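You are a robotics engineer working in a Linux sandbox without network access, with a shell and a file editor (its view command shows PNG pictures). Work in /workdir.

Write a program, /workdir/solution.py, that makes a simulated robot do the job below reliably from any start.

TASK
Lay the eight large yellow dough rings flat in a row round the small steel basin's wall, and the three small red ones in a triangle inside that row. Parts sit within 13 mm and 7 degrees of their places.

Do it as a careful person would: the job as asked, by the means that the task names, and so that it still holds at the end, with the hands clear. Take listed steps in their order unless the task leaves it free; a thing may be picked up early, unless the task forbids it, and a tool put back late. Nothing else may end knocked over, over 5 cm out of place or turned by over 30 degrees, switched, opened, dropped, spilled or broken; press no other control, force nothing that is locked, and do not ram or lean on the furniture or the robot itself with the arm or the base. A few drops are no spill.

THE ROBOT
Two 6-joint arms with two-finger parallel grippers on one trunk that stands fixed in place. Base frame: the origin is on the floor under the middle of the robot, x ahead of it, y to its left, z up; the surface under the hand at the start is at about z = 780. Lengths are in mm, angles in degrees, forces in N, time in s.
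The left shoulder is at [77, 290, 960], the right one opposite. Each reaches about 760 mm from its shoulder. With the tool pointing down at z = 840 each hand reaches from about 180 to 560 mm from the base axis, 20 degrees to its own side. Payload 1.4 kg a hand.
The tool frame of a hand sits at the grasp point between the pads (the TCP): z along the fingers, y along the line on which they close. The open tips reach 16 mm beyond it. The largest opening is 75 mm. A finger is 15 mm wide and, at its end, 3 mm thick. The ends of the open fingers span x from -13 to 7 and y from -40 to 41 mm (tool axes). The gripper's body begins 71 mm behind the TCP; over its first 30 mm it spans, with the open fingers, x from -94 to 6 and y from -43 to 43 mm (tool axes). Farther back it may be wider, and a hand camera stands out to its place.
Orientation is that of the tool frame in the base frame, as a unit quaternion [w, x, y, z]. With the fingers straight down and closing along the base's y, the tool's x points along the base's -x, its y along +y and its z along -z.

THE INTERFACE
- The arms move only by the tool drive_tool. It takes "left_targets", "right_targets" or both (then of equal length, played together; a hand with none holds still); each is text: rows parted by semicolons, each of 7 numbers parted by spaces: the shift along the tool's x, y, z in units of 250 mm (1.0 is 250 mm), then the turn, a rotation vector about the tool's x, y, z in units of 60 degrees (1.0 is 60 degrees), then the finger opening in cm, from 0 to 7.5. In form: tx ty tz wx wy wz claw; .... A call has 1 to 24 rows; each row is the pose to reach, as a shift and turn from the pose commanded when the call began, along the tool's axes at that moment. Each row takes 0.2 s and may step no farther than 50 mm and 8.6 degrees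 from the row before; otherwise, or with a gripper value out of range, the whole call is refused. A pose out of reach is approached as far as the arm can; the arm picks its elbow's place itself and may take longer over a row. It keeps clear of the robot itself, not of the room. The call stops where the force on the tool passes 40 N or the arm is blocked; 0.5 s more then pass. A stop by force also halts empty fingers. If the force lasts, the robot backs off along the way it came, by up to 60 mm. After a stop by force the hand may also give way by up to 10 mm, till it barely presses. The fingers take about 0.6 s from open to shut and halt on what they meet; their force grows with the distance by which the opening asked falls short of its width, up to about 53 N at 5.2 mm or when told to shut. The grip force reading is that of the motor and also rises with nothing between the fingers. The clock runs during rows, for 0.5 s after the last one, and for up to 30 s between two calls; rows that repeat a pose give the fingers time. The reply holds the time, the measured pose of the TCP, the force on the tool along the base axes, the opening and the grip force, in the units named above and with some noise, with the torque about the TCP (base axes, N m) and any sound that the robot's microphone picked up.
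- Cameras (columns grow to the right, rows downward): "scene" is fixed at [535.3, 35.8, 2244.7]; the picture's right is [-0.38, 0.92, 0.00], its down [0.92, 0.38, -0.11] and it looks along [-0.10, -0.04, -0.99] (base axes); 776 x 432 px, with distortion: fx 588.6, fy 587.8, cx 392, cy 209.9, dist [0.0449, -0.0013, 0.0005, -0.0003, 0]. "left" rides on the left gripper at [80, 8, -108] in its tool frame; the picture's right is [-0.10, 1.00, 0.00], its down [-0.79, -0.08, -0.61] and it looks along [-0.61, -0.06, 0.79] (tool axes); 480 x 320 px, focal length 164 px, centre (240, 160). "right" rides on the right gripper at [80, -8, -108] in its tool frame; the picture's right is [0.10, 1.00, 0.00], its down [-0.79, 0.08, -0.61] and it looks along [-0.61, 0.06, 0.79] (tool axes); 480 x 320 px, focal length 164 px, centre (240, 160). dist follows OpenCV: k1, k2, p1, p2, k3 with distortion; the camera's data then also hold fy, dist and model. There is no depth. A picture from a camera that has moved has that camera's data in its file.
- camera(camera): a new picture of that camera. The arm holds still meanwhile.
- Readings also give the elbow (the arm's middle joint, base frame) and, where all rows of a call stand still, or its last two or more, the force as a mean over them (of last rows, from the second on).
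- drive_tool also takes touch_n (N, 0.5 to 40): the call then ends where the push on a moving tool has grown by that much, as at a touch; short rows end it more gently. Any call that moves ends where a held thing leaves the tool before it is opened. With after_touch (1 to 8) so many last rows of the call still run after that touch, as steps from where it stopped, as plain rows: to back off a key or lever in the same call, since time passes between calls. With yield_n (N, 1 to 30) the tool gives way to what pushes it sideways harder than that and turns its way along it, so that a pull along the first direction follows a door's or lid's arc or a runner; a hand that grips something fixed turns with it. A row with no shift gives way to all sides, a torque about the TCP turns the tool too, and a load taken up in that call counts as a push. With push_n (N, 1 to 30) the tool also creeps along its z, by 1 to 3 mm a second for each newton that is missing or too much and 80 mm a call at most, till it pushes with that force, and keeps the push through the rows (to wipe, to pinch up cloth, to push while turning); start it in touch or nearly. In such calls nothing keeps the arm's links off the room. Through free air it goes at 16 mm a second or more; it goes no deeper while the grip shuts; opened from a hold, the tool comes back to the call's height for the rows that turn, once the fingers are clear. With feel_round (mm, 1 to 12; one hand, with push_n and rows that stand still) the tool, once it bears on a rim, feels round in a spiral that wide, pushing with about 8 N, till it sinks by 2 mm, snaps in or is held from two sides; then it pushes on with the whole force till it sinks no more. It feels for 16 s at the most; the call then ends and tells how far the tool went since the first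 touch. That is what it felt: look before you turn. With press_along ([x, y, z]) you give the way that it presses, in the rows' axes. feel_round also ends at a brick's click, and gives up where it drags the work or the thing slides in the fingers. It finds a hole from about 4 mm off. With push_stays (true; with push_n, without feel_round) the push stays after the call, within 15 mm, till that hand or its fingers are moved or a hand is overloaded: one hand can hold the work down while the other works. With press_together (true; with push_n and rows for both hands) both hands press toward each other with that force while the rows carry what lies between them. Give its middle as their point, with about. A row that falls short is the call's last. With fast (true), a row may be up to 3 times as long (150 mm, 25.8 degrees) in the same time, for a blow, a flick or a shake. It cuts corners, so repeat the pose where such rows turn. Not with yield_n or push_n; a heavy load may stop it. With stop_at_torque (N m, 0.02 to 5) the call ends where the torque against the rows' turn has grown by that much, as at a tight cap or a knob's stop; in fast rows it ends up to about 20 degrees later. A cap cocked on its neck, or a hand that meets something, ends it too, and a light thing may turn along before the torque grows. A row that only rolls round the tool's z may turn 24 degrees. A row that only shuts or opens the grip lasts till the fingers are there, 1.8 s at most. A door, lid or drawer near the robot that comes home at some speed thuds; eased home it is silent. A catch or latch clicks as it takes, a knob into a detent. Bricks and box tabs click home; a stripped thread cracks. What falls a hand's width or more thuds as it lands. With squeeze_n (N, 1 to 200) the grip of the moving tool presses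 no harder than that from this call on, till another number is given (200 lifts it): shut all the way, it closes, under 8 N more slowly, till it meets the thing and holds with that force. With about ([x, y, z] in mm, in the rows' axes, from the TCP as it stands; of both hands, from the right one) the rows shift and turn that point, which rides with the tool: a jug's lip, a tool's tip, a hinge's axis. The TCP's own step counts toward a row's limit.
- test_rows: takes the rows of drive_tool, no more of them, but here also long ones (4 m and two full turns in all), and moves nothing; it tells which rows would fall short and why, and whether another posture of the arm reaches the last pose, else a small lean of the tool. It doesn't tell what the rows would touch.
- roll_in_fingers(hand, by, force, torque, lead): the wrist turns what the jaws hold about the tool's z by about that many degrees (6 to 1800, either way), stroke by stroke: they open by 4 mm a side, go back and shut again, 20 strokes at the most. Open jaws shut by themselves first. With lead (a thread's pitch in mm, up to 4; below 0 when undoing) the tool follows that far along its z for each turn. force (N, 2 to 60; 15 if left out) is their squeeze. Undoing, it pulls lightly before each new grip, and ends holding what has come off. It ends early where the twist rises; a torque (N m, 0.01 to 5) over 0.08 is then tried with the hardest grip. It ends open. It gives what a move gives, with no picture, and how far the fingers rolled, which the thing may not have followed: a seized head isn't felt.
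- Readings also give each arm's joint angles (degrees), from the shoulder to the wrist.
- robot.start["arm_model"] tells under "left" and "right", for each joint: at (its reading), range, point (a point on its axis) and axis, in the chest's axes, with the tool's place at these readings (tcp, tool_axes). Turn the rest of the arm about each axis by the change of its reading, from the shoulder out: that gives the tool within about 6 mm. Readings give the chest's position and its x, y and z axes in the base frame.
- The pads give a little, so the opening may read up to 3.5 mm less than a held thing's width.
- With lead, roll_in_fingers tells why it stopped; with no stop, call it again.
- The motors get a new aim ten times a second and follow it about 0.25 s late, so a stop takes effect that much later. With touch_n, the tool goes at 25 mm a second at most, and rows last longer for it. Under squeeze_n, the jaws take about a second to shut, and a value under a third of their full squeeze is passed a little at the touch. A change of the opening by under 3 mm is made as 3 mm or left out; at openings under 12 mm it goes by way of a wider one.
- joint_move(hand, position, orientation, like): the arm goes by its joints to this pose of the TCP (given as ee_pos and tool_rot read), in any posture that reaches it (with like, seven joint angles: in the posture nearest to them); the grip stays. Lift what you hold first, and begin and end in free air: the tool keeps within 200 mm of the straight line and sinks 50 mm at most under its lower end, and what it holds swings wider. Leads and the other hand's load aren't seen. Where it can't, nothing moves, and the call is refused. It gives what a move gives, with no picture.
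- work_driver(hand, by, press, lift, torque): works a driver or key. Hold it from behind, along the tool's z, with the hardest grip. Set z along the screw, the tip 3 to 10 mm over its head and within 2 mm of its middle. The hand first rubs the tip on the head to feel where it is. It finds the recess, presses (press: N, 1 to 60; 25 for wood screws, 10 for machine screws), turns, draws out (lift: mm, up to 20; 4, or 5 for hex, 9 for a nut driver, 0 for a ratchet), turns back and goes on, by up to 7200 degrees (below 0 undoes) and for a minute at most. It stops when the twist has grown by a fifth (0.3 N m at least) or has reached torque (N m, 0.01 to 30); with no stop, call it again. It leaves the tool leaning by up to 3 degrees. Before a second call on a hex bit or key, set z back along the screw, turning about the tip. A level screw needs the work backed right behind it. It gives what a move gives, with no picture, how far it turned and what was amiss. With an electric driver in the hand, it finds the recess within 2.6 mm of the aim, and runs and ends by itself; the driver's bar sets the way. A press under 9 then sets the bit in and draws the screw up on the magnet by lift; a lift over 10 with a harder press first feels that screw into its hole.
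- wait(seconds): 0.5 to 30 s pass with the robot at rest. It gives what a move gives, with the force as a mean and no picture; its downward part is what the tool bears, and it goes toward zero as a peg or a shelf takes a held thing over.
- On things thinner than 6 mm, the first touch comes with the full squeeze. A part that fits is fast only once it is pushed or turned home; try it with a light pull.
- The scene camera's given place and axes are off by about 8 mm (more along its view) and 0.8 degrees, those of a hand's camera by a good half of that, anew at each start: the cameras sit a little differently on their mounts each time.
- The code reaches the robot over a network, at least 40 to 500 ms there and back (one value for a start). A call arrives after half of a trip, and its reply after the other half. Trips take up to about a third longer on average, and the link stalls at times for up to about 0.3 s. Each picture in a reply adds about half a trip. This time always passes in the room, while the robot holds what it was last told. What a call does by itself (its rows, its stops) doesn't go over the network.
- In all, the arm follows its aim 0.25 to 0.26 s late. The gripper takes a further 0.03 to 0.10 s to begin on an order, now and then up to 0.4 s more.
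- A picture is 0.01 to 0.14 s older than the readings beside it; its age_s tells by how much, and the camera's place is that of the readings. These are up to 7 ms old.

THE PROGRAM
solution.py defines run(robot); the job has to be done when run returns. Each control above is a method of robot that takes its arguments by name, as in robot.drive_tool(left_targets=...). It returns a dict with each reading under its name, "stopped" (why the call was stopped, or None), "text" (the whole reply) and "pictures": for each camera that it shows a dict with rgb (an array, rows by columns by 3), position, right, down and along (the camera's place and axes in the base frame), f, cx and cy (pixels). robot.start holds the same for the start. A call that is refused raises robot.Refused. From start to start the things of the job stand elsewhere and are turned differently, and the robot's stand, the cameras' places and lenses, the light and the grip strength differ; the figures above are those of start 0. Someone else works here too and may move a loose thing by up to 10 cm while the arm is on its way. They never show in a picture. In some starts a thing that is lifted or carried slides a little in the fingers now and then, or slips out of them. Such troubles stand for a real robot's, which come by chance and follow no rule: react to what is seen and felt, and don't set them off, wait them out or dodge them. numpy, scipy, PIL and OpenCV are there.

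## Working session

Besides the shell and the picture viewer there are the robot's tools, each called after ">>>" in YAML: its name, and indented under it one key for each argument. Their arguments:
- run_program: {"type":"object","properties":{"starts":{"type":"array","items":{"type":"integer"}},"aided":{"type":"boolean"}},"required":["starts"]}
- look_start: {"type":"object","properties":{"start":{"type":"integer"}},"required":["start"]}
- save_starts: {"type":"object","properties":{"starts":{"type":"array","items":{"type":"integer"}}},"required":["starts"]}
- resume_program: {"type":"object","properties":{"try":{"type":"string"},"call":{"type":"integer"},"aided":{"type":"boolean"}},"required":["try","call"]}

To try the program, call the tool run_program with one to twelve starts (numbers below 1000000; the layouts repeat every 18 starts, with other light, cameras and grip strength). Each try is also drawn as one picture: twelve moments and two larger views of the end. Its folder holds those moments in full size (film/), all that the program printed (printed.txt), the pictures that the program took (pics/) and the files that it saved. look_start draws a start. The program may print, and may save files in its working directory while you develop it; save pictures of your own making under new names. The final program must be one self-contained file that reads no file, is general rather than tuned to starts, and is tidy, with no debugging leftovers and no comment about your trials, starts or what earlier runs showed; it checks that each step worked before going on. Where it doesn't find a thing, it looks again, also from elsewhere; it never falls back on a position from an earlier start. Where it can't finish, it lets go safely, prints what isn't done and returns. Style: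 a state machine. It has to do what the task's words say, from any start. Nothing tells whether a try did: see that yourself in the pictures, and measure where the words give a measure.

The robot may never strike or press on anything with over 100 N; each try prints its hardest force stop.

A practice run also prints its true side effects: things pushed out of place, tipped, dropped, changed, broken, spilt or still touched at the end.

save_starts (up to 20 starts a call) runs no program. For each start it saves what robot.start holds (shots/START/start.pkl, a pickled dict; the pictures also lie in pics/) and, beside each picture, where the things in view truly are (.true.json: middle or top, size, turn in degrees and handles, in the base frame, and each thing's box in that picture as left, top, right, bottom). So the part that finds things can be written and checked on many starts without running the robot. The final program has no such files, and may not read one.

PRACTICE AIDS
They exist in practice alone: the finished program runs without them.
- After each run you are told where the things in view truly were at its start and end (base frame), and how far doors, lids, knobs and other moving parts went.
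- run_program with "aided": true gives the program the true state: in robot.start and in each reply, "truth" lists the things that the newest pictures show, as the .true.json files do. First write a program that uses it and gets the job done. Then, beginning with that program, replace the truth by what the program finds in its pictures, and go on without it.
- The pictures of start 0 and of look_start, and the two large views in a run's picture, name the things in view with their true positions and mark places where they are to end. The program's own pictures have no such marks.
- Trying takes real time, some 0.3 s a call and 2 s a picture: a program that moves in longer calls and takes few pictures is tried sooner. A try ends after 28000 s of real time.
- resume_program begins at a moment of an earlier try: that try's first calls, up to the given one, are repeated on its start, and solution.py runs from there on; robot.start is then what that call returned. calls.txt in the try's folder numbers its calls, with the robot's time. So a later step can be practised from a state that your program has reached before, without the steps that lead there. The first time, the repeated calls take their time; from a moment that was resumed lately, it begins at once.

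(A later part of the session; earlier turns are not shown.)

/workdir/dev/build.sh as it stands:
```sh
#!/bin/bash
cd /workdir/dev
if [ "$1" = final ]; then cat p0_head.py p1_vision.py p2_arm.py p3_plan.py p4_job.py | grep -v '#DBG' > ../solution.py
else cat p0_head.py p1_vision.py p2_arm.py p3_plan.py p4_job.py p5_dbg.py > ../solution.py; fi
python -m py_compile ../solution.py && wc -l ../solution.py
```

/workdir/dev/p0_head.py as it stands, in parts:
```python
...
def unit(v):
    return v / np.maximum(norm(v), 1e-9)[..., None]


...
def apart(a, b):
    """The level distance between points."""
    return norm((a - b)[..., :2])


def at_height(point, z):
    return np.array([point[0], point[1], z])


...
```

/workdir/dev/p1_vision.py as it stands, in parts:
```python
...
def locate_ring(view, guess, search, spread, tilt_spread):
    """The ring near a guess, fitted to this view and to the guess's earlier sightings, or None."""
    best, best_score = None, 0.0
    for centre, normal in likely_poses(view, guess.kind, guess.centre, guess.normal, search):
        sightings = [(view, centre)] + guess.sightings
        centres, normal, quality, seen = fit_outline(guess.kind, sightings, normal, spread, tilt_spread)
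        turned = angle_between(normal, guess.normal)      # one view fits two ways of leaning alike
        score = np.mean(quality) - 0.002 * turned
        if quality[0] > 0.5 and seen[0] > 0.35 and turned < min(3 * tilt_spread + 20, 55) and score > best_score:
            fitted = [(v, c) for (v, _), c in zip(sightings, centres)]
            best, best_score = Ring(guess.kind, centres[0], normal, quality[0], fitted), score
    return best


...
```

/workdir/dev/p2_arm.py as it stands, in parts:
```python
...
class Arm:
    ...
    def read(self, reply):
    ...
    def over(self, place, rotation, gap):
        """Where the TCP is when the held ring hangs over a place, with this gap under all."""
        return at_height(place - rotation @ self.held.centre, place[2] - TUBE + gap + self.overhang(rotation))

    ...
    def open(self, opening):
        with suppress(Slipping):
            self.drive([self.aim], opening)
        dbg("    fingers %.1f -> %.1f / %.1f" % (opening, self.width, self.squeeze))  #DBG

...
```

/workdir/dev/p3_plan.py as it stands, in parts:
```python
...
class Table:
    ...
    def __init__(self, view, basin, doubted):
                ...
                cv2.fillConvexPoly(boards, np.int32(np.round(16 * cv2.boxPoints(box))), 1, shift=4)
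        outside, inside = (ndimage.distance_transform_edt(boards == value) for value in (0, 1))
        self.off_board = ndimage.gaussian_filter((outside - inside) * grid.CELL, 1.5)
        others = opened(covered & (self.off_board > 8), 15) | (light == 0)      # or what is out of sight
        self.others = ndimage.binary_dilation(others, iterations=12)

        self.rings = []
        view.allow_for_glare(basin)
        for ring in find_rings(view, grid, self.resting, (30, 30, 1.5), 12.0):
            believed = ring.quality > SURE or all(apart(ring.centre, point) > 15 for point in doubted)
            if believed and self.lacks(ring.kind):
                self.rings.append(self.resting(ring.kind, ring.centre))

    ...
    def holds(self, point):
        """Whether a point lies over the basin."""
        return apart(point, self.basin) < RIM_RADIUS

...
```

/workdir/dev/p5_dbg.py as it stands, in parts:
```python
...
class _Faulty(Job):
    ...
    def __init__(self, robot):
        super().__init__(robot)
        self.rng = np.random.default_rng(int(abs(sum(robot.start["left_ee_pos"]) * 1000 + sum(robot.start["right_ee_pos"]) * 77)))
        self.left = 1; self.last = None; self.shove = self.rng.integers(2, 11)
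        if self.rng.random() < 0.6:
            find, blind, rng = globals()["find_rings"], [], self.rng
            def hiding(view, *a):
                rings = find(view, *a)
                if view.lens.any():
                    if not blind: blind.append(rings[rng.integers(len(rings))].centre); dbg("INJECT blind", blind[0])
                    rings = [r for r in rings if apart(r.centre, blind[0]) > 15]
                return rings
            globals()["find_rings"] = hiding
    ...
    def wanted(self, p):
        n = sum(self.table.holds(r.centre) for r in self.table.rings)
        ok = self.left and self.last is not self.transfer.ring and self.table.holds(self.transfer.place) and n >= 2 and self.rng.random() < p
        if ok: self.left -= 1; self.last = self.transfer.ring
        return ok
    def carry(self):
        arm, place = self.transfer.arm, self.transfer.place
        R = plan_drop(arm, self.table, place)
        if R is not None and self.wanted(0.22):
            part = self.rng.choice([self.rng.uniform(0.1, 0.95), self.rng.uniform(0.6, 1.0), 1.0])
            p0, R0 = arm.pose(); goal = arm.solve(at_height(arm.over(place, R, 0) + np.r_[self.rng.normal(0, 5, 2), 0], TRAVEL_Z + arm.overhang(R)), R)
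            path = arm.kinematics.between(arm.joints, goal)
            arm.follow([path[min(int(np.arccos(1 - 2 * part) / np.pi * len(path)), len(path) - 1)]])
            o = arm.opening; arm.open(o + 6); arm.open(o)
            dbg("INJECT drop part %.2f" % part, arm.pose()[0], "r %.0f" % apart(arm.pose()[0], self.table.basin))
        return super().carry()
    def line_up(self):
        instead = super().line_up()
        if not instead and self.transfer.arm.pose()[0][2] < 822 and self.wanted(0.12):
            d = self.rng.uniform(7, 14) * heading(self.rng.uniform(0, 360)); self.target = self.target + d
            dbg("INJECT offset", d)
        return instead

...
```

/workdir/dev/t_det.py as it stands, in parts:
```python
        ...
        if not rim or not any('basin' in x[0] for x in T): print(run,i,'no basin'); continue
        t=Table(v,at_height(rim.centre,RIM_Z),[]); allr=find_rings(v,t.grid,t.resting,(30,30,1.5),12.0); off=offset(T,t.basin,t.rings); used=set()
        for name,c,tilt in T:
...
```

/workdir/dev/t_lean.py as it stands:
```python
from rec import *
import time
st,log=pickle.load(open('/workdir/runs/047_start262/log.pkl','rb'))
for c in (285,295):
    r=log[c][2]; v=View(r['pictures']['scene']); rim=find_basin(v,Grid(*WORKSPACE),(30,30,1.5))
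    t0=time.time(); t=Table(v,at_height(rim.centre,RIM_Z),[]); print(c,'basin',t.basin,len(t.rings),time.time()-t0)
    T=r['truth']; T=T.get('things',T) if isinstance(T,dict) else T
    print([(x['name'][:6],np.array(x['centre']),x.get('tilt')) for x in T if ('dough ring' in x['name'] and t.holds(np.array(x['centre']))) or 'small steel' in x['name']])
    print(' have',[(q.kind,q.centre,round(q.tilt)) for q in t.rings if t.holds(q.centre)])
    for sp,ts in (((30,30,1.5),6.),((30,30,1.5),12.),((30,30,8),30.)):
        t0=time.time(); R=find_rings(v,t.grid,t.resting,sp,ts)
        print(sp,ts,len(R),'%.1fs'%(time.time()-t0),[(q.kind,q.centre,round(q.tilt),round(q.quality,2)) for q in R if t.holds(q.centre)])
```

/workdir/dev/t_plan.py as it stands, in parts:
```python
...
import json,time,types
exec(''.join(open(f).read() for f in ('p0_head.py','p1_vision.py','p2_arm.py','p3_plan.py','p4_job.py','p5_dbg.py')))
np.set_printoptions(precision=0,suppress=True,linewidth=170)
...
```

```bash
cd /workdir/dev; export OMP_NUM_THREADS=1; sed -i 's/(30, 30, 1.5), 12.0):/(30, 30, 1.5), 6.0):/' p3_plan.py; sed -i 's/(30,30,1.5),12.0)/(30,30,1.5),6.0)/' t_det.py; python - <<'E'
def sub(f,a,b):
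    s=open(f).read(); assert s.count(a)==1,(f,a,s.count(a)); open(f,'w').write(s.replace(a,b))
sub('p1_vision.py','''        if quality[0] > 0.5 and seen[0] > 0.35 and turned < min(3 * tilt_spread + 20, 55) and score > best_score:
''','''        least = 0.5 if turned < 3 * tilt_spread + 20 else 0.8
        if quality[0] > least and seen[0] > 0.35 and turned < 58 and score > best_score:
''')
E
cat >> t_lean.py <<'E'
ring=[q for q in t.rings if t.holds(q.centre) and apart(q.centre,t.basin)>85][0]
E
python t_lean.py | grep -v "^(30, 30, 8\|12.0" | cut -c1-420; cat t_plan.py | head -30
```

```text
285 basin [ 500.6 -134.2  815. ] 11 1.1118180751800537
[('small ', array([ 502., -149.,  799.]), 0), ('large ', array([ 498., -226.,  789.]), 0), ('large ', array([553., -97., 789.]), 0), ('large ', array([ 576., -154.,  789.]), 0), ('large ', array([491., -60., 804.]), 44), ('large ', array([ 551., -202.,  789.]), 0)]
 have [('yellow', array([551.3, -82.3, 789. ]), 0), ('yellow', array([489.5, -46.2, 789. ]), 0), ('yellow', array([ 548.5, -185. ,  789. ]), 0), ('yellow', array([ 573.5, -138.6,  789. ]), 0), ('yellow', array([ 496.6, -209.3,  789. ]), 0)]
(30, 30, 1.5) 6.0 11 0.9s [('yellow', array([551.3, -82.3, 789. ]), 12, np.float64(0.93)), ('yellow', array([489.5, -46.2, 789. ]), 44, np.float64(0.91)), ('yellow', array([ 548.5, -185. ,  788.9]), 13, np.float64(0.9)), ('yellow', array([ 573.5, -138.6,  789. ]), 11, np.float64(0.9)), ('yellow', array([ 496.6, -209.3,  788.9]), 11, np.float64(0.88))]
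295 basin [ 500.6 -134.2  815. ] 11 1.0681352615356445
[('small ', array([ 502., -149.,  799.]), 0), ('large ', array([ 498., -226.,  789.]), 0), ('large ', array([553., -97., 789.]), 0), ('large ', array([ 576., -154.,  789.]), 0), ('large ', array([491., -60., 804.]), 44), ('large ', array([ 551., -202.,  789.]), 0)]
 have [('yellow', array([551.3, -82.4, 789. ]), 0), ('yellow', array([489.5, -46.2, 789. ]), 0), ('yellow', array([ 548.5, -185. ,  789. ]), 0), ('yellow', array([ 573.5, -138.6,  789. ]), 0), ('yellow', array([ 496.6, -209.3,  789. ]), 0)]
(30, 30, 1.5) 6.0 11 0.9s [('yellow', array([551.3, -82.4, 789. ]), 12, np.float64(0.92)), ('yellow', array([489.5, -46.2, 789. ]), 44, np.float64(0.91)), ('yellow', array([ 548.5, -185. ,  788.9]), 13, np.float64(0.9)), ('yellow', array([ 573.5, -138.6,  789. ]), 11, np.float64(0.89)), ('yellow', array([ 496.6, -209.3,  788.9]), 11, np.float64(0.88))]
from mont import *
import json,time,types
exec(''.join(open(f).read() for f in ('p0_head.py','p1_vision.py','p2_arm.py','p3_plan.py','p4_job.py','p5_dbg.py')))
np.set_printoptions(precision=0,suppress=True,linewidth=170)
dbg=dbg_transfer=lambda *a:None
for s in map(int,sys.argv[1:]):
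    P=pickle.load(open('parked.pkl','rb'))
    if s in P: _,st,r=P[s]; T=r['truth']; T=T.get('things',T) if isinstance(T,dict) else T; pic=r['pictures']['scene']
    else: st=pickle.load(open(f'/workdir/shots/{s}/start.pkl','rb'));T=json.load(open(f'/workdir/shots/{s}/pics/000_scene.true.json'))['things']; pic=st['pictures']['scene']
    st.setdefault('stopped',None)
    job=Job(types.SimpleNamespace(start=st))
    v=View(pic);b=find_basin(v,Grid(*WORKSPACE),(30,30,1.5)).centre;t=job.table=Table(v,at_height(b,RIM_Z),[])
    off=at_height(b-[x for x in T if 'small steel basin' in x['name']][0]['centre'],0)
    for a in job.arms: a.shift=off.copy()
    for x in T:
        if 'dough ring' in x['name'] and apart(np.array([r.centre for r in t.rings]),np.array(x['centre'])+off).min()>25:
            t.rings.append(t.resting('red' if 'red' in x['name'] else 'yellow',np.array(x['centre'])+off))
    out=[];t0=time.time()
    for k in range(30):
        state=job.decide()
        if state is State.SLIDE:
            a,R,(p0,p1)=job.stroke; job.slides+=1; sh=unit(p1-p0)*(norm(p1-p0)-31); out.append("SLIDE%s%s"%(a.side[0],sh[:2]))
            if job.basin_home is None: job.basin_home=t.basin.copy()
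            for r in t.rings:
                if t.holds(r.centre): r.centre=r.centre+sh
            t.basin=t.basin+sh; continue
        if state is not State.APPROACH: break
        tr=job.transfer;arm=tr.arm;tr.ring.tries+=1
        arm.held=tr.ring.in_tool(tr.grip.position,tr.grip.rotation);t.rings.remove(tr.ring);arm.opening=GRIP[tr.ring.kind]
        R=plan_drop(arm,t,tr.place)
```

```bash
cd /workdir/dev; python - <<'E'
def sub(f,a,b):
    s=open(f).read(); assert s.count(a)==1,(f,a,s.count(a)); open(f,'w').write(s.replace(a,b))
sub('p5_dbg.py','self.left = 1; self.last = None; self.shove = self.rng.integers(2, 11)\n        if self.rng.random() < 0.6:','self.left = 2; self.last = None; self.shove = self.rng.integers(2, 30)\n        if self.rng.random() < 0.15:')
sub('p5_dbg.py','self.wanted(0.22):\n            part = self.rng.choice([self.rng.uniform(0.1, 0.95), self.rng.uniform(0.6, 1.0), 1.0])','self.wanted(0.3):\n            part = self.rng.choice([self.rng.uniform(0.5, 1.0), 1.0, 1.0]); out = unit(at_height(place - self.table.basin, 0)) * self.rng.uniform(0, 38)')
sub('p5_dbg.py','arm.over(place, R, 0) + np.r_[self.rng.normal(0, 5, 2), 0]','arm.over(place, R, 0) + out + np.r_[self.rng.normal(0, 6, 2), 0]')
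sub('p5_dbg.py','self.wanted(0.12)','self.wanted(0.04)')
E
./build.sh; OMP_NUM_THREADS=1 python t_plan.py 3 2>&1 | tail -3 | cut -c1-400
```

```text
1964 ../solution.py
3 [ 439. -159.] edge 247 placed 11 6s [True, True] R0 lw6 R2 lw7 R3 lw6 R2 L1 lw6 R2 L1 L11[1,4] R0 R0 R0
```

>>> run_program:
  starts: [700,701,702,703,704,705,706,707,708,709,710,711]
  aided: true

```text
start 700: the program ran to its end; ended at 950 s after 478 calls; force stops 0; side effects: none; picture: runs/048_start700/film.png
truly, at the start (base frame, mm): small steel basin middle [460.0, -150.0, 799.0], turned -90.0 degrees; large yellow dough ring middle [375.0, 333.0, 797.0], turned -21.0 degrees; large yellow dough ring middle [332.0, 220.0, 795.0], turned -113.0 degrees; large yellow dough ring middle [379.0, 135.0, 797.0], turned -163.0 degrees; large yellow dough ring middle [376.0, 46.0, 797.0], turned 10.0 degrees; large yellow dough ring middle [464.0, 361.0, 793.0], turned -47.0 degrees; large yellow dough ring middle [502.0, 271.0, 797.0], turned 143.0 degrees; large yellow dough ring middle [466.0, 131.0, 797.0], turned -13.0 degrees; large yellow dough ring middle [496.0, 15.0, 795.0], turned -4.0 degrees; small red dough ring middle [442.0, -320.0, 797.0], turned 104.0 degrees; small red dough ring middle [351.0, -454.0, 792.0], turned 163.0 degrees; small red dough ring middle [375.0, -556.0, 792.0], turned -58.0 degrees; bottle cap middle [460.0, 592.0, 1028.0], turned -90.0 degrees; green water bottle middle [460.0, 592.0, 907.0], turned -90.0 degrees; narrow pastry board middle [405.0, -425.0, 786.0], turned -90.0 degrees; wide pastry board middle [420.0, 175.0, 786.0], turned -90.0 degrees
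truly, at the end (base frame, mm): small steel basin middle [464.0, -149.0, 799.0], turned -90.0 degrees; large yellow dough ring middle [411.0, -95.0, 789.0], turned -69.0 degrees; large yellow dough ring middle [459.0, -224.0, 789.0], turned -20.0 degrees; large yellow dough ring middle [514.0, -202.0, 789.0], turned 11.0 degrees; large yellow dough ring middle [539.0, -150.0, 789.0], turned -27.0 degrees; large yellow dough ring middle [465.0, -72.0, 789.0], turned 160.0 degrees; large yellow dough ring middle [396.0, -150.0, 789.0], turned 65.0 degrees; large yellow dough ring middle [410.0, -201.0, 789.0], turned -42.0 degrees; large yellow dough ring middle [516.0, -93.0, 789.0], turned -165.0 degrees; small red dough ring middle [449.0, -170.0, 789.0], turned 137.0 degrees; small red dough ring middle [452.0, -128.0, 789.0], turned -106.0 degrees; small red dough ring middle [485.0, -152.0, 789.0], turned 4.0 degrees; bottle cap middle [460.0, 592.0, 1028.0], turned -90.0 degrees; green water bottle middle [460.0, 592.0, 907.0], turned -90.0 degrees; narrow pastry board middle [405.0, -425.0, 786.0], turned -90.0 degrees
truly, parts that move: hanging ring turns from -1 (shut) to 100 (open) degrees: -0.4 at the start, -0.4 to -0.4 on the way, -0.4 at the end; kitchen scale tare button slides from 0 (shut) to 2 (open) mm: -0 at the start, -0 to -0 on the way, -0 at the end
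A yellow ring seems to have left the fingers.
All rings lie in their places.
clock 950 calls 478 real 1940

start 701: the program ran to its end; ended at 1449 s after 684 calls; force stops 0; side effects: none; picture: runs/048_start701/film.png
truly, at the start (base frame, mm): small steel basin middle [360.0, -150.0, 799.0], turned -90.0 degrees; large yellow dough ring middle [283.0, 325.0, 797.0], turned 177.0 degrees; large yellow dough ring middle [244.0, 215.0, 797.0], turned 86.0 degrees; large yellow dough ring middle [231.0, 127.0, 795.0], turned -43.0 degrees; large yellow dough ring middle [276.0, 46.0, 797.0], turned 10.0 degrees; large yellow dough ring middle [382.0, 358.0, 793.0], turned 63.0 degrees; large yellow dough ring middle [366.0, 218.0, 797.0], turned -165.0 degrees; large yellow dough ring middle [366.0, 131.0, 797.0], turned -13.0 degrees; large yellow dough ring middle [384.0, 22.0, 797.0], turned -125.0 degrees; small red dough ring middle [280.0, -359.0, 793.0], turned 37.0 degrees; small red dough ring middle [360.0, -456.0, 797.0], turned -111.0 degrees; small red dough ring middle [348.0, -519.0, 797.0], turned -71.0 degrees; wide pastry board middle [320.0, 175.0, 786.0], turned -90.0 degrees; narrow pastry board middle [320.0, -474.0, 786.0], turned -94.0 degrees
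truly, at the end (base frame, mm): small steel basin middle [365.0, -152.0, 799.0], turned -91.0 degrees; large yellow dough ring middle [361.0, -75.0, 789.0], turned 142.0 degrees; large yellow dough ring middle [310.0, -205.0, 789.0], turned 150.0 degrees; large yellow dough ring middle [419.0, -99.0, 789.0], turned -94.0 degrees; large yellow dough ring middle [417.0, -206.0, 789.0], turned -33.0 degrees; large yellow dough ring middle [290.0, -154.0, 789.0], turned -9.0 degrees; large yellow dough ring middle [374.0, -80.0, 799.0], turned 161.0 degrees; large yellow dough ring middle [362.0, -228.0, 789.0], turned 112.0 degrees; large yellow dough ring middle [441.0, -153.0, 789.0], turned 115.0 degrees; small red dough ring middle [352.0, -130.0, 789.0], turned 132.0 degrees; small red dough ring middle [353.0, -174.0, 789.0], turned -50.0 degrees; small red dough ring middle [388.0, -153.0, 789.0], turned -96.0 degrees; bottle cap middle [360.0, 592.0, 1028.0], turned -90.0 degrees; green water bottle middle [360.0, 592.0, 907.0], turned -90.0 degrees; narrow pastry board middle [320.0, -474.0, 786.0], turned -94.0 degrees; pail handle middle [486.0, 752.0, 982.0], turned to -0.0 degrees (shut 0.0, open 200.0)
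truly, parts that move: pail handle turns from 0 (shut) to 200 (open) degrees: -0 at the start, -0 to -0 on the way, -0 at the end; hanging ring turns from -1 (shut) to 100 (open) degrees: -0.4 at the start, -0.4 to -0.4 on the way, -0.4 at the end; kitchen scale tare button slides from 0 (shut) to 2 (open) mm: -0 at the start, -0 to -0 on the way, -0 at the end
Not done: 1 of the 8 yellow rings are not flat in their places.
clock 1449 calls 684 real 2831

start 702: the program ran to its end; ended at 1268 s after 677 calls; force stops 0; side effects: none; picture: runs/048_start702/film.png
truly, at the start (base frame, mm): small steel basin middle [547.0, -106.0, 799.0], turned -87.0 degrees; large yellow dough ring middle [404.0, 393.0, 797.0], turned 47.0 degrees; large yellow dough ring middle [343.0, 293.0, 794.0], turned 155.0 degrees; large yellow dough ring middle [331.0, 205.0, 794.0], turned 128.0 degrees; large yellow dough ring middle [371.0, 97.0, 797.0], turned 178.0 degrees; large yellow dough ring middle [487.0, 358.0, 797.0], turned 84.0 degrees; large yellow dough ring middle [507.0, 264.0, 797.0], turned -55.0 degrees; large yellow dough ring middle [466.0, 185.0, 797.0], turned -21.0 degrees; large yellow dough ring middle [452.0, 103.0, 797.0], turned -82.0 degrees; small red dough ring middle [390.0, -306.0, 797.0], turned -104.0 degrees; small red dough ring middle [430.0, -397.0, 797.0], turned -13.0 degrees; small red dough ring middle [349.0, -483.0, 797.0], turned -48.0 degrees; wide pastry board middle [426.0, 235.0, 786.0], turned -98.0 degrees; narrow pastry board middle [397.0, -422.0, 786.0], turned -98.0 degrees
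truly, at the end (base frame, mm): small steel basin middle [552.0, -107.0, 799.0], turned -88.0 degrees; large yellow dough ring middle [498.0, -159.0, 789.0], turned -173.0 degrees; large yellow dough ring middle [475.0, -98.0, 789.0], turned 161.0 degrees; large yellow dough ring middle [602.0, -161.0, 789.0], turned 135.0 degrees; large yellow dough ring middle [628.0, -106.0, 789.0], turned 172.0 degrees; large yellow dough ring middle [551.0, -31.0, 789.0], turned 120.0 degrees; large yellow dough ring middle [501.0, -49.0, 789.0], turned 45.0 degrees; large yellow dough ring middle [548.0, -183.0, 789.0], turned -92.0 degrees; large yellow dough ring middle [604.0, -52.0, 789.0], turned 5.0 degrees; small red dough ring middle [539.0, -129.0, 789.0], turned -4.0 degrees; small red dough ring middle [576.0, -107.0, 789.0], turned -27.0 degrees; small red dough ring middle [537.0, -85.0, 789.0], turned 47.0 degrees; narrow pastry board middle [397.0, -422.0, 786.0], turned -98.0 degrees; green water bottle middle [460.0, 642.0, 907.0], turned -90.0 degrees
truly, parts that move: kitchen scale tare button slides from 0 (shut) to 2 (open) mm: -0 at the start, -0 to -0 on the way, -0 at the end; hanging ring turns from -1 (shut) to 100 (open) degrees: -0.4 at the start, -0.4 to -0.4 on the way, -0.4 at the end
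grasp was cut short: the hand fell short of its goal
All rings lie in their places.
clock 1268 calls 677 real 2598

start 703: the program ran to its end; ended at 1255 s after 691 calls; force stops 0; side effects: none; picture: runs/048_start703/film.png
truly, at the start (base frame, mm): small steel basin middle [638.0, -56.0, 799.0], turned -88.0 degrees; large yellow dough ring middle [479.0, 403.0, 797.0], turned -171.0 degrees; large yellow dough ring middle [476.0, 320.0, 797.0], turned -136.0 degrees; large yellow dough ring middle [479.0, 235.0, 797.0], turned -163.0 degrees; large yellow dough ring middle [436.0, 90.0, 792.0], turned -100.0 degrees; large yellow dough ring middle [572.0, 440.0, 797.0], turned -93.0 degrees; large yellow dough ring middle [566.0, 318.0, 797.0], turned -165.0 degrees; large yellow dough ring middle [566.0, 231.0, 797.0], turned -13.0 degrees; large yellow dough ring middle [564.0, 148.0, 797.0], turned -74.0 degrees; small red dough ring middle [479.0, -324.0, 793.0], turned 20.0 degrees; small red dough ring middle [562.0, -362.0, 797.0], turned 174.0 degrees; small red dough ring middle [560.0, -448.0, 797.0], turned -63.0 degrees; bottle cap middle [560.0, 692.0, 1028.0], turned -90.0 degrees; narrow pastry board middle [534.0, -348.0, 786.0], turned -87.0 degrees; wide pastry board middle [520.0, 275.0, 786.0], turned -90.0 degrees; green water bottle middle [560.0, 692.0, 907.0], turned -90.0 degrees
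truly, at the end (base frame, mm): small steel basin middle [492.0, -52.0, 799.0], turned -87.0 degrees; large yellow dough ring middle [541.0, 3.0, 789.0], turned 159.0 degrees; large yellow dough ring middle [487.0, -181.0, 806.0], turned -1.0 degrees; large yellow dough ring middle [540.0, -109.0, 789.0], turned 114.0 degrees; large yellow dough ring middle [567.0, -53.0, 789.0], turned -12.0 degrees; large yellow dough ring middle [572.0, 440.0, 797.0], turned -93.0 degrees; large yellow dough ring middle [535.0, -272.0, 797.0], turned -165.0 degrees; large yellow dough ring middle [484.0, 136.0, 797.0], turned -179.0 degrees; large yellow dough ring middle [449.0, -18.0, 789.0], turned 119.0 degrees; small red dough ring middle [479.0, -324.0, 792.0], turned 20.0 degrees; small red dough ring middle [562.0, -362.0, 797.0], turned 174.0 degrees; small red dough ring middle [560.0, -448.0, 797.0], turned -63.0 degrees
truly, parts that move: kitchen scale tare button slides from 0 (shut) to 2 (open) mm: -0 at the start, -0 to -0 on the way, -0 at the end
A yellow ring seems to have left the fingers.
A yellow ring seems to have left the fingers.
Not done: 5 of the 8 yellow rings are not flat in their places.
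Not done: 3 of the 3 red rings are not flat in their places.
clock 1255 calls 691 real 2423

start 704: the program ran to its end; ended at 1088 s after 612 calls; force stops 0; side effects: none; picture: runs/048_start704/film.png
truly, at the start (base frame, mm): small steel basin middle [559.0, -148.0, 799.0], turned -3.0 degrees; large yellow dough ring middle [383.0, 325.0, 793.0], turned 58.0 degrees; large yellow dough ring middle [430.0, 225.0, 797.0], turned -138.0 degrees; large yellow dough ring middle [429.0, 141.0, 797.0], turned -166.0 degrees; large yellow dough ring middle [422.0, 52.0, 797.0], turned 7.0 degrees; large yellow dough ring middle [516.0, 352.0, 796.0], turned -15.0 degrees; large yellow dough ring middle [562.0, 233.0, 795.0], turned -57.0 degrees; large yellow dough ring middle [516.0, 133.0, 797.0], turned -15.0 degrees; large yellow dough ring middle [518.0, 29.0, 797.0], turned -87.0 degrees; small red dough ring middle [486.0, -545.0, 793.0], turned -68.0 degrees; small red dough ring middle [497.0, -394.0, 797.0], turned 107.0 degrees; small red dough ring middle [466.0, -475.0, 797.0], turned 108.0 degrees; bottle cap middle [510.0, 592.0, 1028.0], turned -90.0 degrees; green water bottle middle [510.0, 592.0, 907.0], turned -90.0 degrees; narrow pastry board middle [471.0, -420.0, 786.0], turned -87.0 degrees; wide pastry board middle [472.0, 179.0, 786.0], turned -93.0 degrees
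truly, at the end (base frame, mm): small steel basin middle [559.0, -147.0, 799.0], turned -2.0 degrees; large yellow dough ring middle [560.0, -71.0, 789.0], turned -86.0 degrees; large yellow dough ring middle [612.0, -95.0, 789.0], turned -148.0 degrees; large yellow dough ring middle [505.0, -95.0, 789.0], turned -178.0 degrees; large yellow dough ring middle [635.0, -146.0, 789.0], turned -22.0 degrees; large yellow dough ring middle [504.0, -199.0, 789.0], turned -113.0 degrees; large yellow dough ring middle [483.0, -149.0, 789.0], turned -84.0 degrees; large yellow dough ring middle [556.0, -223.0, 789.0], turned 145.0 degrees; large yellow dough ring middle [609.0, -205.0, 789.0], turned -128.0 degrees; small red dough ring middle [546.0, -121.0, 789.0], turned -80.0 degrees; small red dough ring middle [585.0, -149.0, 789.0], turned 109.0 degrees; small red dough ring middle [548.0, -171.0, 789.0], turned -71.0 degrees; green water bottle middle [510.0, 592.0, 907.0], turned -90.0 degrees; narrow pastry board middle [471.0, -420.0, 786.0], turned -87.0 degrees
truly, parts that move: hanging ring turns from -1 (shut) to 100 (open) degrees: -0.4 at the start, -0.4 to -0.4 on the way, -0.4 at the end; kitchen scale tare button slides from 0 (shut) to 2 (open) mm: -0 at the start, -0 to -0 on the way, -0 at the end
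carry was cut short: the hand fell short of its goal
All rings lie in their places.
clock 1088 calls 612 real 2238

start 705: the program ran to its end; ended at 1168 s after 610 calls; force stops 0; side effects: none; picture: runs/048_start705/film.png
truly, at the start (base frame, mm): small steel basin middle [439.0, -159.0, 799.0], turned -89.0 degrees; large yellow dough ring middle [362.0, 355.0, 797.0], turned -178.0 degrees; large yellow dough ring middle [305.0, 276.0, 796.0], turned 58.0 degrees; large yellow dough ring middle [383.0, 193.0, 797.0], turned 6.0 degrees; large yellow dough ring middle [287.0, 93.0, 797.0], turned 15.0 degrees; large yellow dough ring middle [463.0, 362.0, 797.0], turned -67.0 degrees; large yellow dough ring middle [465.0, 274.0, 797.0], turned 156.0 degrees; large yellow dough ring middle [462.0, 175.0, 797.0], turned 65.0 degrees; large yellow dough ring middle [463.0, 90.0, 793.0], turned 12.0 degrees; small red dough ring middle [342.0, -360.0, 797.0], turned -164.0 degrees; small red dough ring middle [484.0, -385.0, 785.0], turned 150.0 degrees; small red dough ring middle [335.0, -543.0, 797.0], turned -168.0 degrees; wide pastry board middle [385.0, 223.0, 786.0], turned -98.0 degrees; narrow pastry board middle [351.0, -428.0, 786.0], turned -84.0 degrees; striped board middle [672.0, 259.0, 788.0], turned -73.0 degrees
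truly, at the end (base frame, mm): small steel basin middle [442.0, -195.0, 799.0], turned -91.0 degrees; large yellow dough ring middle [495.0, -142.0, 789.0], turned -105.0 degrees; large yellow dough ring middle [368.0, -194.0, 789.0], turned 145.0 degrees; large yellow dough ring middle [495.0, -249.0, 789.0], turned -52.0 degrees; large yellow dough ring middle [517.0, -196.0, 789.0], turned -12.0 degrees; large yellow dough ring middle [443.0, -271.0, 789.0], turned -140.0 degrees; large yellow dough ring middle [443.0, -120.0, 789.0], turned -108.0 degrees; large yellow dough ring middle [389.0, -247.0, 789.0], turned 33.0 degrees; large yellow dough ring middle [390.0, -139.0, 789.0], turned -3.0 degrees; small red dough ring middle [431.0, -217.0, 789.0], turned -9.0 degrees; small red dough ring middle [465.0, -195.0, 789.0], turned -145.0 degrees; small red dough ring middle [432.0, -174.0, 789.0], turned 70.0 degrees; bottle cap middle [410.0, 592.0, 1028.0], turned -90.0 degrees; green water bottle middle [410.0, 592.0, 907.0], turned -90.0 degrees; narrow pastry board middle [355.0, -428.0, 786.0], turned -82.0 degrees
truly, parts that move: kitchen scale tare button slides from 0 (shut) to 2 (open) mm: -0 at the start, -0 to -0 on the way, -0 at the end; hanging ring turns from -1 (shut) to 100 (open) degrees: -0.4 at the start, -0.4 to -0.4 on the way, -0.4 at the end
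A yellow ring seems to have left the fingers.
All rings lie in their places.
clock 1168 calls 610 real 2347

start 706: the program ran to its end; ended at 852 s after 457 calls; force stops 0; side effects: none; picture: runs/048_start706/film.png
truly, at the start (base frame, mm): small steel basin middle [390.0, -143.0, 799.0], turned 6.0 degrees; large yellow dough ring middle [243.0, 354.0, 794.0], turned -117.0 degrees; large yellow dough ring middle [236.0, 246.0, 797.0], turned -94.0 degrees; large yellow dough ring middle [267.0, 148.0, 797.0], turned -166.0 degrees; large yellow dough ring middle [239.0, 53.0, 797.0], turned 127.0 degrees; large yellow dough ring middle [395.0, 358.0, 793.0], turned 36.0 degrees; large yellow dough ring middle [404.0, 221.0, 794.0], turned 23.0 degrees; large yellow dough ring middle [354.0, 139.0, 797.0], turned -16.0 degrees; large yellow dough ring middle [389.0, 47.0, 796.0], turned -166.0 degrees; small red dough ring middle [339.0, -358.0, 795.0], turned -122.0 degrees; small red dough ring middle [343.0, -472.0, 795.0], turned -54.0 degrees; small red dough ring middle [321.0, -554.0, 797.0], turned 151.0 degrees; bottle cap middle [360.0, 592.0, 1028.0], turned -90.0 degrees; green water bottle middle [360.0, 592.0, 907.0], turned -90.0 degrees; narrow pastry board middle [292.0, -442.0, 786.0], turned -88.0 degrees; wide pastry board middle [310.0, 185.0, 786.0], turned -93.0 degrees
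truly, at the end (base frame, mm): small steel basin middle [390.0, -143.0, 799.0], turned 6.0 degrees; large yellow dough ring middle [391.0, -69.0, 789.0], turned -174.0 degrees; large yellow dough ring middle [338.0, -197.0, 789.0], turned -64.0 degrees; large yellow dough ring middle [466.0, -143.0, 789.0], turned 128.0 degrees; large yellow dough ring middle [443.0, -197.0, 789.0], turned -124.0 degrees; large yellow dough ring middle [340.0, -90.0, 789.0], turned -19.0 degrees; large yellow dough ring middle [315.0, -143.0, 789.0], turned -18.0 degrees; large yellow dough ring middle [442.0, -88.0, 789.0], turned 31.0 degrees; large yellow dough ring middle [388.0, -219.0, 789.0], turned -102.0 degrees; small red dough ring middle [378.0, -118.0, 789.0], turned 158.0 degrees; small red dough ring middle [377.0, -162.0, 789.0], turned 22.0 degrees; small red dough ring middle [414.0, -142.0, 789.0], turned 84.0 degrees; green water bottle middle [360.0, 592.0, 907.0], turned -90.0 degrees; narrow pastry board middle [292.0, -442.0, 786.0], turned -88.0 degrees
truly, parts that move: pail handle turns from 0 (shut) to 200 (open) degrees: -0 at the start, -0 to -0 on the way, -0 at the end; kitchen scale tare button slides from 0 (shut) to 2 (open) mm: -0 at the start, -0 to -0 on the way, -0 at the end; hanging ring turns from -1 (shut) to 100 (open) degrees: -0.4 at the start, -0.4 to -0.4 on the way, -0.4 at the end
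A yellow ring seems to have left the fingers.
All rings lie in their places.
clock 852 calls 457 real 1717

start 707: the program ran to its end; ended at 956 s after 515 calls; force stops 0; side effects: none; picture: runs/048_start707/film.png
truly, at the start (base frame, mm): small steel basin middle [455.0, -66.0, 799.0], turned -87.0 degrees; large yellow dough ring middle [394.0, 383.0, 797.0], turned -168.0 degrees; large yellow dough ring middle [395.0, 299.0, 797.0], turned -133.0 degrees; large yellow dough ring middle [402.0, 215.0, 797.0], turned -160.0 degrees; large yellow dough ring middle [391.0, 114.0, 797.0], turned 30.0 degrees; large yellow dough ring middle [477.0, 389.0, 797.0], turned 94.0 degrees; large yellow dough ring middle [485.0, 302.0, 797.0], turned -162.0 degrees; large yellow dough ring middle [489.0, 215.0, 797.0], turned -10.0 degrees; large yellow dough ring middle [517.0, 127.0, 797.0], turned 8.0 degrees; small red dough ring middle [421.0, -357.0, 797.0], turned 94.0 degrees; small red dough ring middle [410.0, -463.0, 797.0], turned -58.0 degrees; small red dough ring middle [352.0, -506.0, 797.0], turned -42.0 degrees; wide pastry board middle [441.0, 257.0, 786.0], turned -87.0 degrees; narrow pastry board middle [425.0, -409.0, 786.0], turned -114.0 degrees
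truly, at the end (base frame, mm): small steel basin middle [459.0, -69.0, 799.0], turned -86.0 degrees; large yellow dough ring middle [461.0, -146.0, 789.0], turned 103.0 degrees; large yellow dough ring middle [404.0, -122.0, 789.0], turned 119.0 degrees; large yellow dough ring middle [410.0, -11.0, 789.0], turned 163.0 degrees; large yellow dough ring middle [535.0, -74.0, 789.0], turned -11.0 degrees; large yellow dough ring middle [514.0, -122.0, 789.0], turned -163.0 degrees; large yellow dough ring middle [511.0, -18.0, 789.0], turned -141.0 degrees; large yellow dough ring middle [460.0, 6.0, 789.0], turned -100.0 degrees; large yellow dough ring middle [386.0, -66.0, 789.0], turned -64.0 degrees; small red dough ring middle [447.0, -92.0, 789.0], turned -152.0 degrees; small red dough ring middle [487.0, -70.0, 789.0], turned 62.0 degrees; small red dough ring middle [449.0, -47.0, 789.0], turned 150.0 degrees; bottle cap middle [460.0, 642.0, 1028.0], turned -90.0 degrees; green water bottle middle [460.0, 642.0, 907.0], turned -90.0 degrees; narrow pastry board middle [427.0, -409.0, 786.0], turned -114.0 degrees
truly, parts that move: hanging ring turns from -1 (shut) to 100 (open) degrees: -0.4 at the start, -0.4 to -0.4 on the way, -0.4 at the end; kitchen scale tare button slides from 0 (shut) to 2 (open) mm: -0 at the start, -0 to -0 on the way, -0 at the end
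A yellow ring seems to have left the fingers.
All rings lie in their places.
clock 956 calls 515 real 1962

start 708: the program ran to its end; ended at 1257 s after 537 calls; force stops 0; side effects: none; picture: runs/048_start708/film.png
truly, at the start (base frame, mm): small steel basin middle [376.0, -44.0, 799.0], turned -95.0 degrees; large yellow dough ring middle [258.0, 451.0, 797.0], turned -152.0 degrees; large yellow dough ring middle [269.0, 334.0, 797.0], turned -134.0 degrees; large yellow dough ring middle [273.0, 250.0, 797.0], turned -162.0 degrees; large yellow dough ring middle [224.0, 156.0, 794.0], turned 0.0 degrees; large yellow dough ring middle [405.0, 421.0, 793.0], turned -43.0 degrees; large yellow dough ring middle [359.0, 334.0, 797.0], turned -163.0 degrees; large yellow dough ring middle [361.0, 248.0, 797.0], turned -11.0 degrees; large yellow dough ring middle [405.0, 170.0, 795.0], turned 15.0 degrees; small red dough ring middle [352.0, -257.0, 791.0], turned 153.0 degrees; small red dough ring middle [278.0, -259.0, 797.0], turned 71.0 degrees; small red dough ring middle [305.0, -422.0, 797.0], turned 49.0 degrees; wide pastry board middle [314.0, 291.0, 786.0], turned -89.0 degrees; narrow pastry board middle [288.0, -323.0, 786.0], turned -95.0 degrees; striped board middle [622.0, 359.0, 788.0], turned -73.0 degrees; dough scrap middle [676.0, 84.0, 794.0]
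truly, at the end (base frame, mm): small steel basin middle [385.0, -57.0, 799.0], turned -94.0 degrees; large yellow dough ring middle [335.0, -114.0, 789.0], turned 13.0 degrees; large yellow dough ring middle [438.0, -4.0, 789.0], turned 117.0 degrees; large yellow dough ring middle [384.0, -134.0, 789.0], turned 19.0 degrees; large yellow dough ring middle [310.0, -60.0, 789.0], turned -9.0 degrees; large yellow dough ring middle [332.0, -10.0, 789.0], turned -98.0 degrees; large yellow dough ring middle [461.0, -55.0, 789.0], turned 62.0 degrees; large yellow dough ring middle [387.0, 17.0, 789.0], turned 47.0 degrees; large yellow dough ring middle [442.0, -107.0, 789.0], turned -47.0 degrees; small red dough ring middle [375.0, -36.0, 789.0], turned -77.0 degrees; small red dough ring middle [373.0, -78.0, 789.0], turned 158.0 degrees; small red dough ring middle [410.0, -57.0, 789.0], turned 161.0 degrees; bottle cap middle [360.0, 692.0, 1028.0], turned -90.0 degrees; green water bottle middle [360.0, 692.0, 907.0], turned -90.0 degrees; narrow pastry board middle [288.0, -323.0, 786.0], turned -95.0 degrees; wide pastry board middle [315.0, 290.0, 786.0], turned -89.0 degrees
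truly, parts that move: hanging ring turns from -1 (shut) to 100 (open) degrees: -0.4 at the start, -0.4 to -0.4 on the way, -0.4 at the end; kitchen scale tare button slides from 0 (shut) to 2 (open) mm: -0 at the start, -0 to -0 on the way, -0 at the end
A yellow ring seems to have left the fingers.
All rings lie in their places.
clock 1256 calls 537 real 2466

start 709: the program ran to its end; ended at 1343 s after 621 calls; force stops 0; side effects: none; picture: runs/048_start709/film.png
truly, at the start (base frame, mm): small steel basin middle [466.0, -108.0, 799.0], turned -93.0 degrees; large yellow dough ring middle [328.0, 400.0, 797.0], turned -62.0 degrees; large yellow dough ring middle [311.0, 316.0, 797.0], turned -175.0 degrees; large yellow dough ring middle [273.0, 215.0, 793.0], turned -140.0 degrees; large yellow dough ring middle [321.0, 107.0, 797.0], turned -123.0 degrees; large yellow dough ring middle [441.0, 368.0, 797.0], turned 81.0 degrees; large yellow dough ring middle [428.0, 281.0, 797.0], turned -175.0 degrees; large yellow dough ring middle [431.0, 200.0, 797.0], turned 85.0 degrees; large yellow dough ring middle [443.0, 85.0, 793.0], turned -111.0 degrees; small red dough ring middle [296.0, -387.0, 791.0], turned 18.0 degrees; small red dough ring middle [377.0, -307.0, 797.0], turned -79.0 degrees; small red dough ring middle [398.0, -500.0, 792.0], turned -165.0 degrees; wide pastry board middle [375.0, 247.0, 786.0], turned -100.0 degrees; narrow pastry board middle [355.0, -375.0, 786.0], turned -90.0 degrees
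truly, at the end (base frame, mm): small steel basin middle [463.0, -109.0, 799.0], turned -93.0 degrees; large yellow dough ring middle [408.0, -160.0, 789.0], turned -140.0 degrees; large yellow dough ring middle [406.0, -59.0, 789.0], turned 149.0 degrees; large yellow dough ring middle [519.0, -161.0, 789.0], turned 4.0 degrees; large yellow dough ring middle [540.0, -107.0, 789.0], turned 79.0 degrees; large yellow dough ring middle [511.0, -54.0, 789.0], turned 91.0 degrees; large yellow dough ring middle [456.0, 25.0, 804.0], turned 157.0 degrees; large yellow dough ring middle [459.0, -37.0, 789.0], turned 1.0 degrees; large yellow dough ring middle [466.0, -184.0, 789.0], turned 60.0 degrees; small red dough ring middle [490.0, -106.0, 789.0], turned 145.0 degrees; small red dough ring middle [451.0, -130.0, 789.0], turned 35.0 degrees; small red dough ring middle [455.0, -89.0, 789.0], turned 13.0 degrees; green water bottle middle [410.0, 642.0, 907.0], turned -90.0 degrees; narrow pastry board middle [355.0, -373.0, 786.0], turned -90.0 degrees; wide pastry board middle [377.0, 245.0, 786.0], turned -100.0 degrees
truly, parts that move: kitchen scale tare button slides from 0 (shut) to 2 (open) mm: -0 at the start, -0 to -0 on the way, -0 at the end; hanging ring turns from -1 (shut) to 100 (open) degrees: -0.4 at the start, -0.4 to -0.4 on the way, -0.4 at the end
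A yellow ring seems to have left the fingers.
A yellow ring seems to have left the fingers.
Not done: 1 of the 8 yellow rings are not flat in their places.
clock 1343 calls 621 real 2542

start 710: the program ran to its end; ended at 1224 s after 603 calls; force stops 1, the hardest at 40 N; side effects: none; picture: runs/048_start710/film.png
truly, at the start (base frame, mm): small steel basin middle [565.0, -131.0, 799.0], turned -88.0 degrees; large yellow dough ring middle [387.0, 348.0, 797.0], turned 178.0 degrees; large yellow dough ring middle [397.0, 245.0, 797.0], turned 164.0 degrees; large yellow dough ring middle [417.0, 147.0, 797.0], turned -65.0 degrees; large yellow dough ring middle [407.0, 54.0, 797.0], turned 14.0 degrees; large yellow dough ring middle [548.0, 350.0, 796.0], turned -90.0 degrees; large yellow dough ring middle [545.0, 251.0, 797.0], turned 0.0 degrees; large yellow dough ring middle [552.0, 140.0, 797.0], turned 14.0 degrees; large yellow dough ring middle [520.0, 43.0, 797.0], turned -74.0 degrees; small red dough ring middle [407.0, -335.0, 797.0], turned 137.0 degrees; small red dough ring middle [451.0, -397.0, 797.0], turned 81.0 degrees; small red dough ring middle [467.0, -552.0, 794.0], turned 120.0 degrees; wide pastry board middle [470.0, 199.0, 786.0], turned -87.0 degrees; narrow pastry board middle [450.0, -427.0, 786.0], turned -83.0 degrees
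truly, at the end (base frame, mm): small steel basin middle [477.0, -176.0, 799.0], turned -88.0 degrees; large yellow dough ring middle [475.0, -105.0, 789.0], turned -95.0 degrees; large yellow dough ring middle [478.0, -249.0, 789.0], turned -128.0 degrees; large yellow dough ring middle [527.0, -229.0, 789.0], turned -166.0 degrees; large yellow dough ring middle [553.0, -173.0, 789.0], turned -41.0 degrees; large yellow dough ring middle [402.0, -179.0, 789.0], turned 155.0 degrees; large yellow dough ring middle [427.0, -233.0, 789.0], turned 96.0 degrees; large yellow dough ring middle [421.0, -125.0, 789.0], turned -29.0 degrees; large yellow dough ring middle [527.0, -126.0, 789.0], turned -49.0 degrees; small red dough ring middle [463.0, -199.0, 789.0], turned 179.0 degrees; small red dough ring middle [499.0, -175.0, 789.0], turned 128.0 degrees; small red dough ring middle [465.0, -155.0, 789.0], turned -79.0 degrees; bottle cap middle [510.0, 592.0, 1028.0], turned -90.0 degrees; green water bottle middle [510.0, 592.0, 907.0], turned -90.0 degrees; narrow pastry board middle [451.0, -428.0, 786.0], turned -82.0 degrees
truly, parts that move: hanging ring turns from -1 (shut) to 100 (open) degrees: -0.4 at the start, -0.4 to -0.4 on the way, -0.4 at the end; kitchen scale tare button slides from 0 (shut) to 2 (open) mm: -0 at the start, -0 to -0 on the way, -0 at the end
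grasp was cut short: stopped in row 1 (right hand): the force on the tool passed its limit at 40 N (the readings are from after the stop); the commanded pose is now the measured one
All rings lie in their places.
clock 1223 calls 603 real 2449

start 711: the program ran to its end; ended at 1711 s after 894 calls; force stops 0; side effects: none; picture: runs/048_start711/film.png
truly, at the start (base frame, mm): small steel basin middle [552.0, -143.0, 799.0], turned -89.0 degrees; large yellow dough ring middle [463.0, 355.0, 797.0], turned -160.0 degrees; large yellow dough ring middle [464.0, 231.0, 797.0], turned -137.0 degrees; large yellow dough ring middle [465.0, 147.0, 797.0], turned -164.0 degrees; large yellow dough ring middle [474.0, 34.0, 797.0], turned 93.0 degrees; large yellow dough ring middle [553.0, 315.0, 797.0], turned 90.0 degrees; large yellow dough ring middle [554.0, 227.0, 797.0], turned -166.0 degrees; large yellow dough ring middle [552.0, 141.0, 797.0], turned -14.0 degrees; large yellow dough ring middle [561.0, 30.0, 797.0], turned 168.0 degrees; small red dough ring middle [539.0, -323.0, 797.0], turned 155.0 degrees; small red dough ring middle [539.0, -396.0, 797.0], turned -74.0 degrees; small red dough ring middle [446.0, -516.0, 797.0], turned -39.0 degrees; green water bottle middle [560.0, 592.0, 907.0], turned -90.0 degrees; narrow pastry board middle [514.0, -425.0, 786.0], turned -117.0 degrees; wide pastry board middle [507.0, 186.0, 786.0], turned -91.0 degrees
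truly, at the end (base frame, mm): small steel basin middle [520.0, -143.0, 799.0], turned -79.0 degrees; large yellow dough ring middle [566.0, -84.0, 789.0], turned 61.0 degrees; large yellow dough ring middle [577.0, -185.0, 789.0], turned 88.0 degrees; large yellow dough ring middle [534.0, -218.0, 789.0], turned 23.0 degrees; large yellow dough ring middle [594.0, -132.0, 789.0], turned 67.0 degrees; large yellow dough ring middle [477.0, -204.0, 789.0], turned -178.0 degrees; large yellow dough ring middle [448.0, -155.0, 789.0], turned 2.0 degrees; large yellow dough ring middle [514.0, -67.0, 789.0], turned 17.0 degrees; large yellow dough ring middle [461.0, -96.0, 789.0], turned -158.0 degrees; small red dough ring middle [511.0, -122.0, 789.0], turned 15.0 degrees; small red dough ring middle [546.0, -147.0, 789.0], turned -117.0 degrees; small red dough ring middle [509.0, -168.0, 789.0], turned 134.0 degrees
truly, parts that move: kitchen scale tare button slides from 0 (shut) to 2 (open) mm: -0 at the start, -0 to -0 on the way, -0 at the end; hanging ring turns from -1 (shut) to 100 (open) degrees: -0.4 at the start, -0.4 to -0.4 on the way, -0.4 at the end
A yellow ring seems to have left the fingers.
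A yellow ring seems to have left the fingers.
A yellow ring seems to have left the fingers.
All rings lie in their places.
clock 1711 calls 894 real 3573
```

```bash
cd /workdir/runs; grep -n "INJECT" 048_start70[139]/dbg.txt | cut -c1-150; echo; grep -n -B14 -A14 "passed its limit" 048_start710/dbg.txt | cut -c1-200
```

```text
048_start701/dbg.txt:169:INJECT drop part 0.53 [459.  141.3 860.6] r 313
048_start701/dbg.txt:286:INJECT drop part 1.00 [355.5 -61.9 867.2] r 92
048_start701/dbg.txt:309:INJECT slide
048_start703/dbg.txt:166:INJECT slide
048_start703/dbg.txt:230:INJECT drop part 1.00 [457.   -2.4 859.3] r 63
048_start703/dbg.txt:256:INJECT drop part 1.00 [ 503.9 -158.8  859.8] r 117
048_start709/dbg.txt:156:INJECT drop part 1.00 [528.5 -62.8 857.1] r 71
048_start709/dbg.txt:262:INJECT drop part 0.88 [475.9  20.8 860.9] r 135

606-  LAYERR red basin [ 2.4  3.6 -0.2] tilt 0 basin moved 0.0
607-  table [ 472.1 -170.4] 11 placed 9 phase {'yellow': 0, 'red': 0} basin err [ 0.1 -1. ] TRUE r71.0/a92/z789.0/t0 r73.0/a-89/z789.0/t0 r72.9/a-47/z789.0/t0 r76.1/a2/z789.0/t0 r75.1/a-178/z789.0/t0 
608-   in basin r76.5/a138 r74.3/a-178 r71.5/a93 r71.9/a-89 r75.5/a-131 r71.7/a-45 r70.1/a46 r75.0/a3 r22.1/a4
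609-== DECIDE t=1081 call=530
610-  transfer right red [ 404.6 -329.   797. ] tilt 0 -> [ 459.4 -192.5  789. ]  cost 0.1 slant -5 wrist [-3.3  0.5 26.3] tries 0
611-== APPROACH t=1081 call=530
612-    fingers 53.4 -> 53.8 / 0.0
613-  hover d [ 0.6 -0.9 -0.1] tilt 1 dir -40 q 0.92 guess tilt 0 dir 0 true d [0.  0.1 0. ] tilt 0
614-== GRASP t=1093 call=534
615-  low 26 miss [-0.3 -0.2 -0.7] d [ 1.3  0.7 -2.8] tilt 1 dir -32 q 0.90 guess tilt 0 dir 0 true d [0.  0.1 0. ] tilt 0
616-  low 13 miss [ 0.5 -0.8 -0.1] d [ 2.9  1.3 -4.4] tilt 2 dir 28 q 0.84 guess tilt 0 dir 0 true d [0.  0.1 0. ] tilt 0
617-  STOPPED drive_tool stopped in row 9 (right hand): the force on the tool changed by as much as was asked; the 
618-    stop at 0.8
619-  down [ 0.   1.1 -0.9] True bend 71
620:  STOPPED drive_tool stopped in row 1 (right hand): the force on the tool passed its limit at 40 N (the reading
621-== RECOVER t=1103 call=541
622-== SURVEY t=1105 call=542
623-  table [ 472.2 -170.4] 11 placed 9 phase {'yellow': 0, 'red': 0} basin err [ 0.1 -1.1] TRUE r71.0/a92/z789.0/t0 r73.0/a-89/z789.0/t0 r72.9/a-47/z789.0/t0 r76.1/a2/z789.0/t0 r75.1/a-178/z789.0/t0 
624-   in basin r76.5/a138 r71.5/a93 r74.4/a-178 r75.5/a-131 r71.9/a-89 r70.1/a46 r74.9/a4 r71.6/a-45 r22.0/a4
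625-== DECIDE t=1110 call=545
626-  transfer right red [ 404.6 -328.1  797. ] tilt 0 -> [ 459.4 -192.5  789. ]  cost 2.1 slant -5 wrist [-3.4  0.5 26.2] tries 1
627-== APPROACH t=1110 call=545
628-    fingers 53.4 -> 53.8 / 0.0
629-  hover d [ 0.7 -0.7 -0.7] tilt 2 dir -25 q 0.93 guess tilt 0 dir 0 true d [0.1 0.1 0. ] tilt 0
630-== GRASP t=1122 call=549
631-  low 26 miss [ 0.1 -0.2 -0.3] d [ 1.8  0.7 -3.3] tilt 2 dir 17 q 0.84 guess tilt 0 dir 0 true d [0.1 0.1 0. ] tilt 0
632-  low 13 miss [-0.1 -0.8 -0.2] d [ 2.8  1.1 -4.5] tilt 2 dir -63 q 0.84 guess tilt 0 dir 0 true d [0.1 0.1 0. ] tilt 0
633-  STOPPED drive_tool stopped in row 9 (right hand): the force on the tool changed by as much as was asked; the 
634-    stop at 1.1
```

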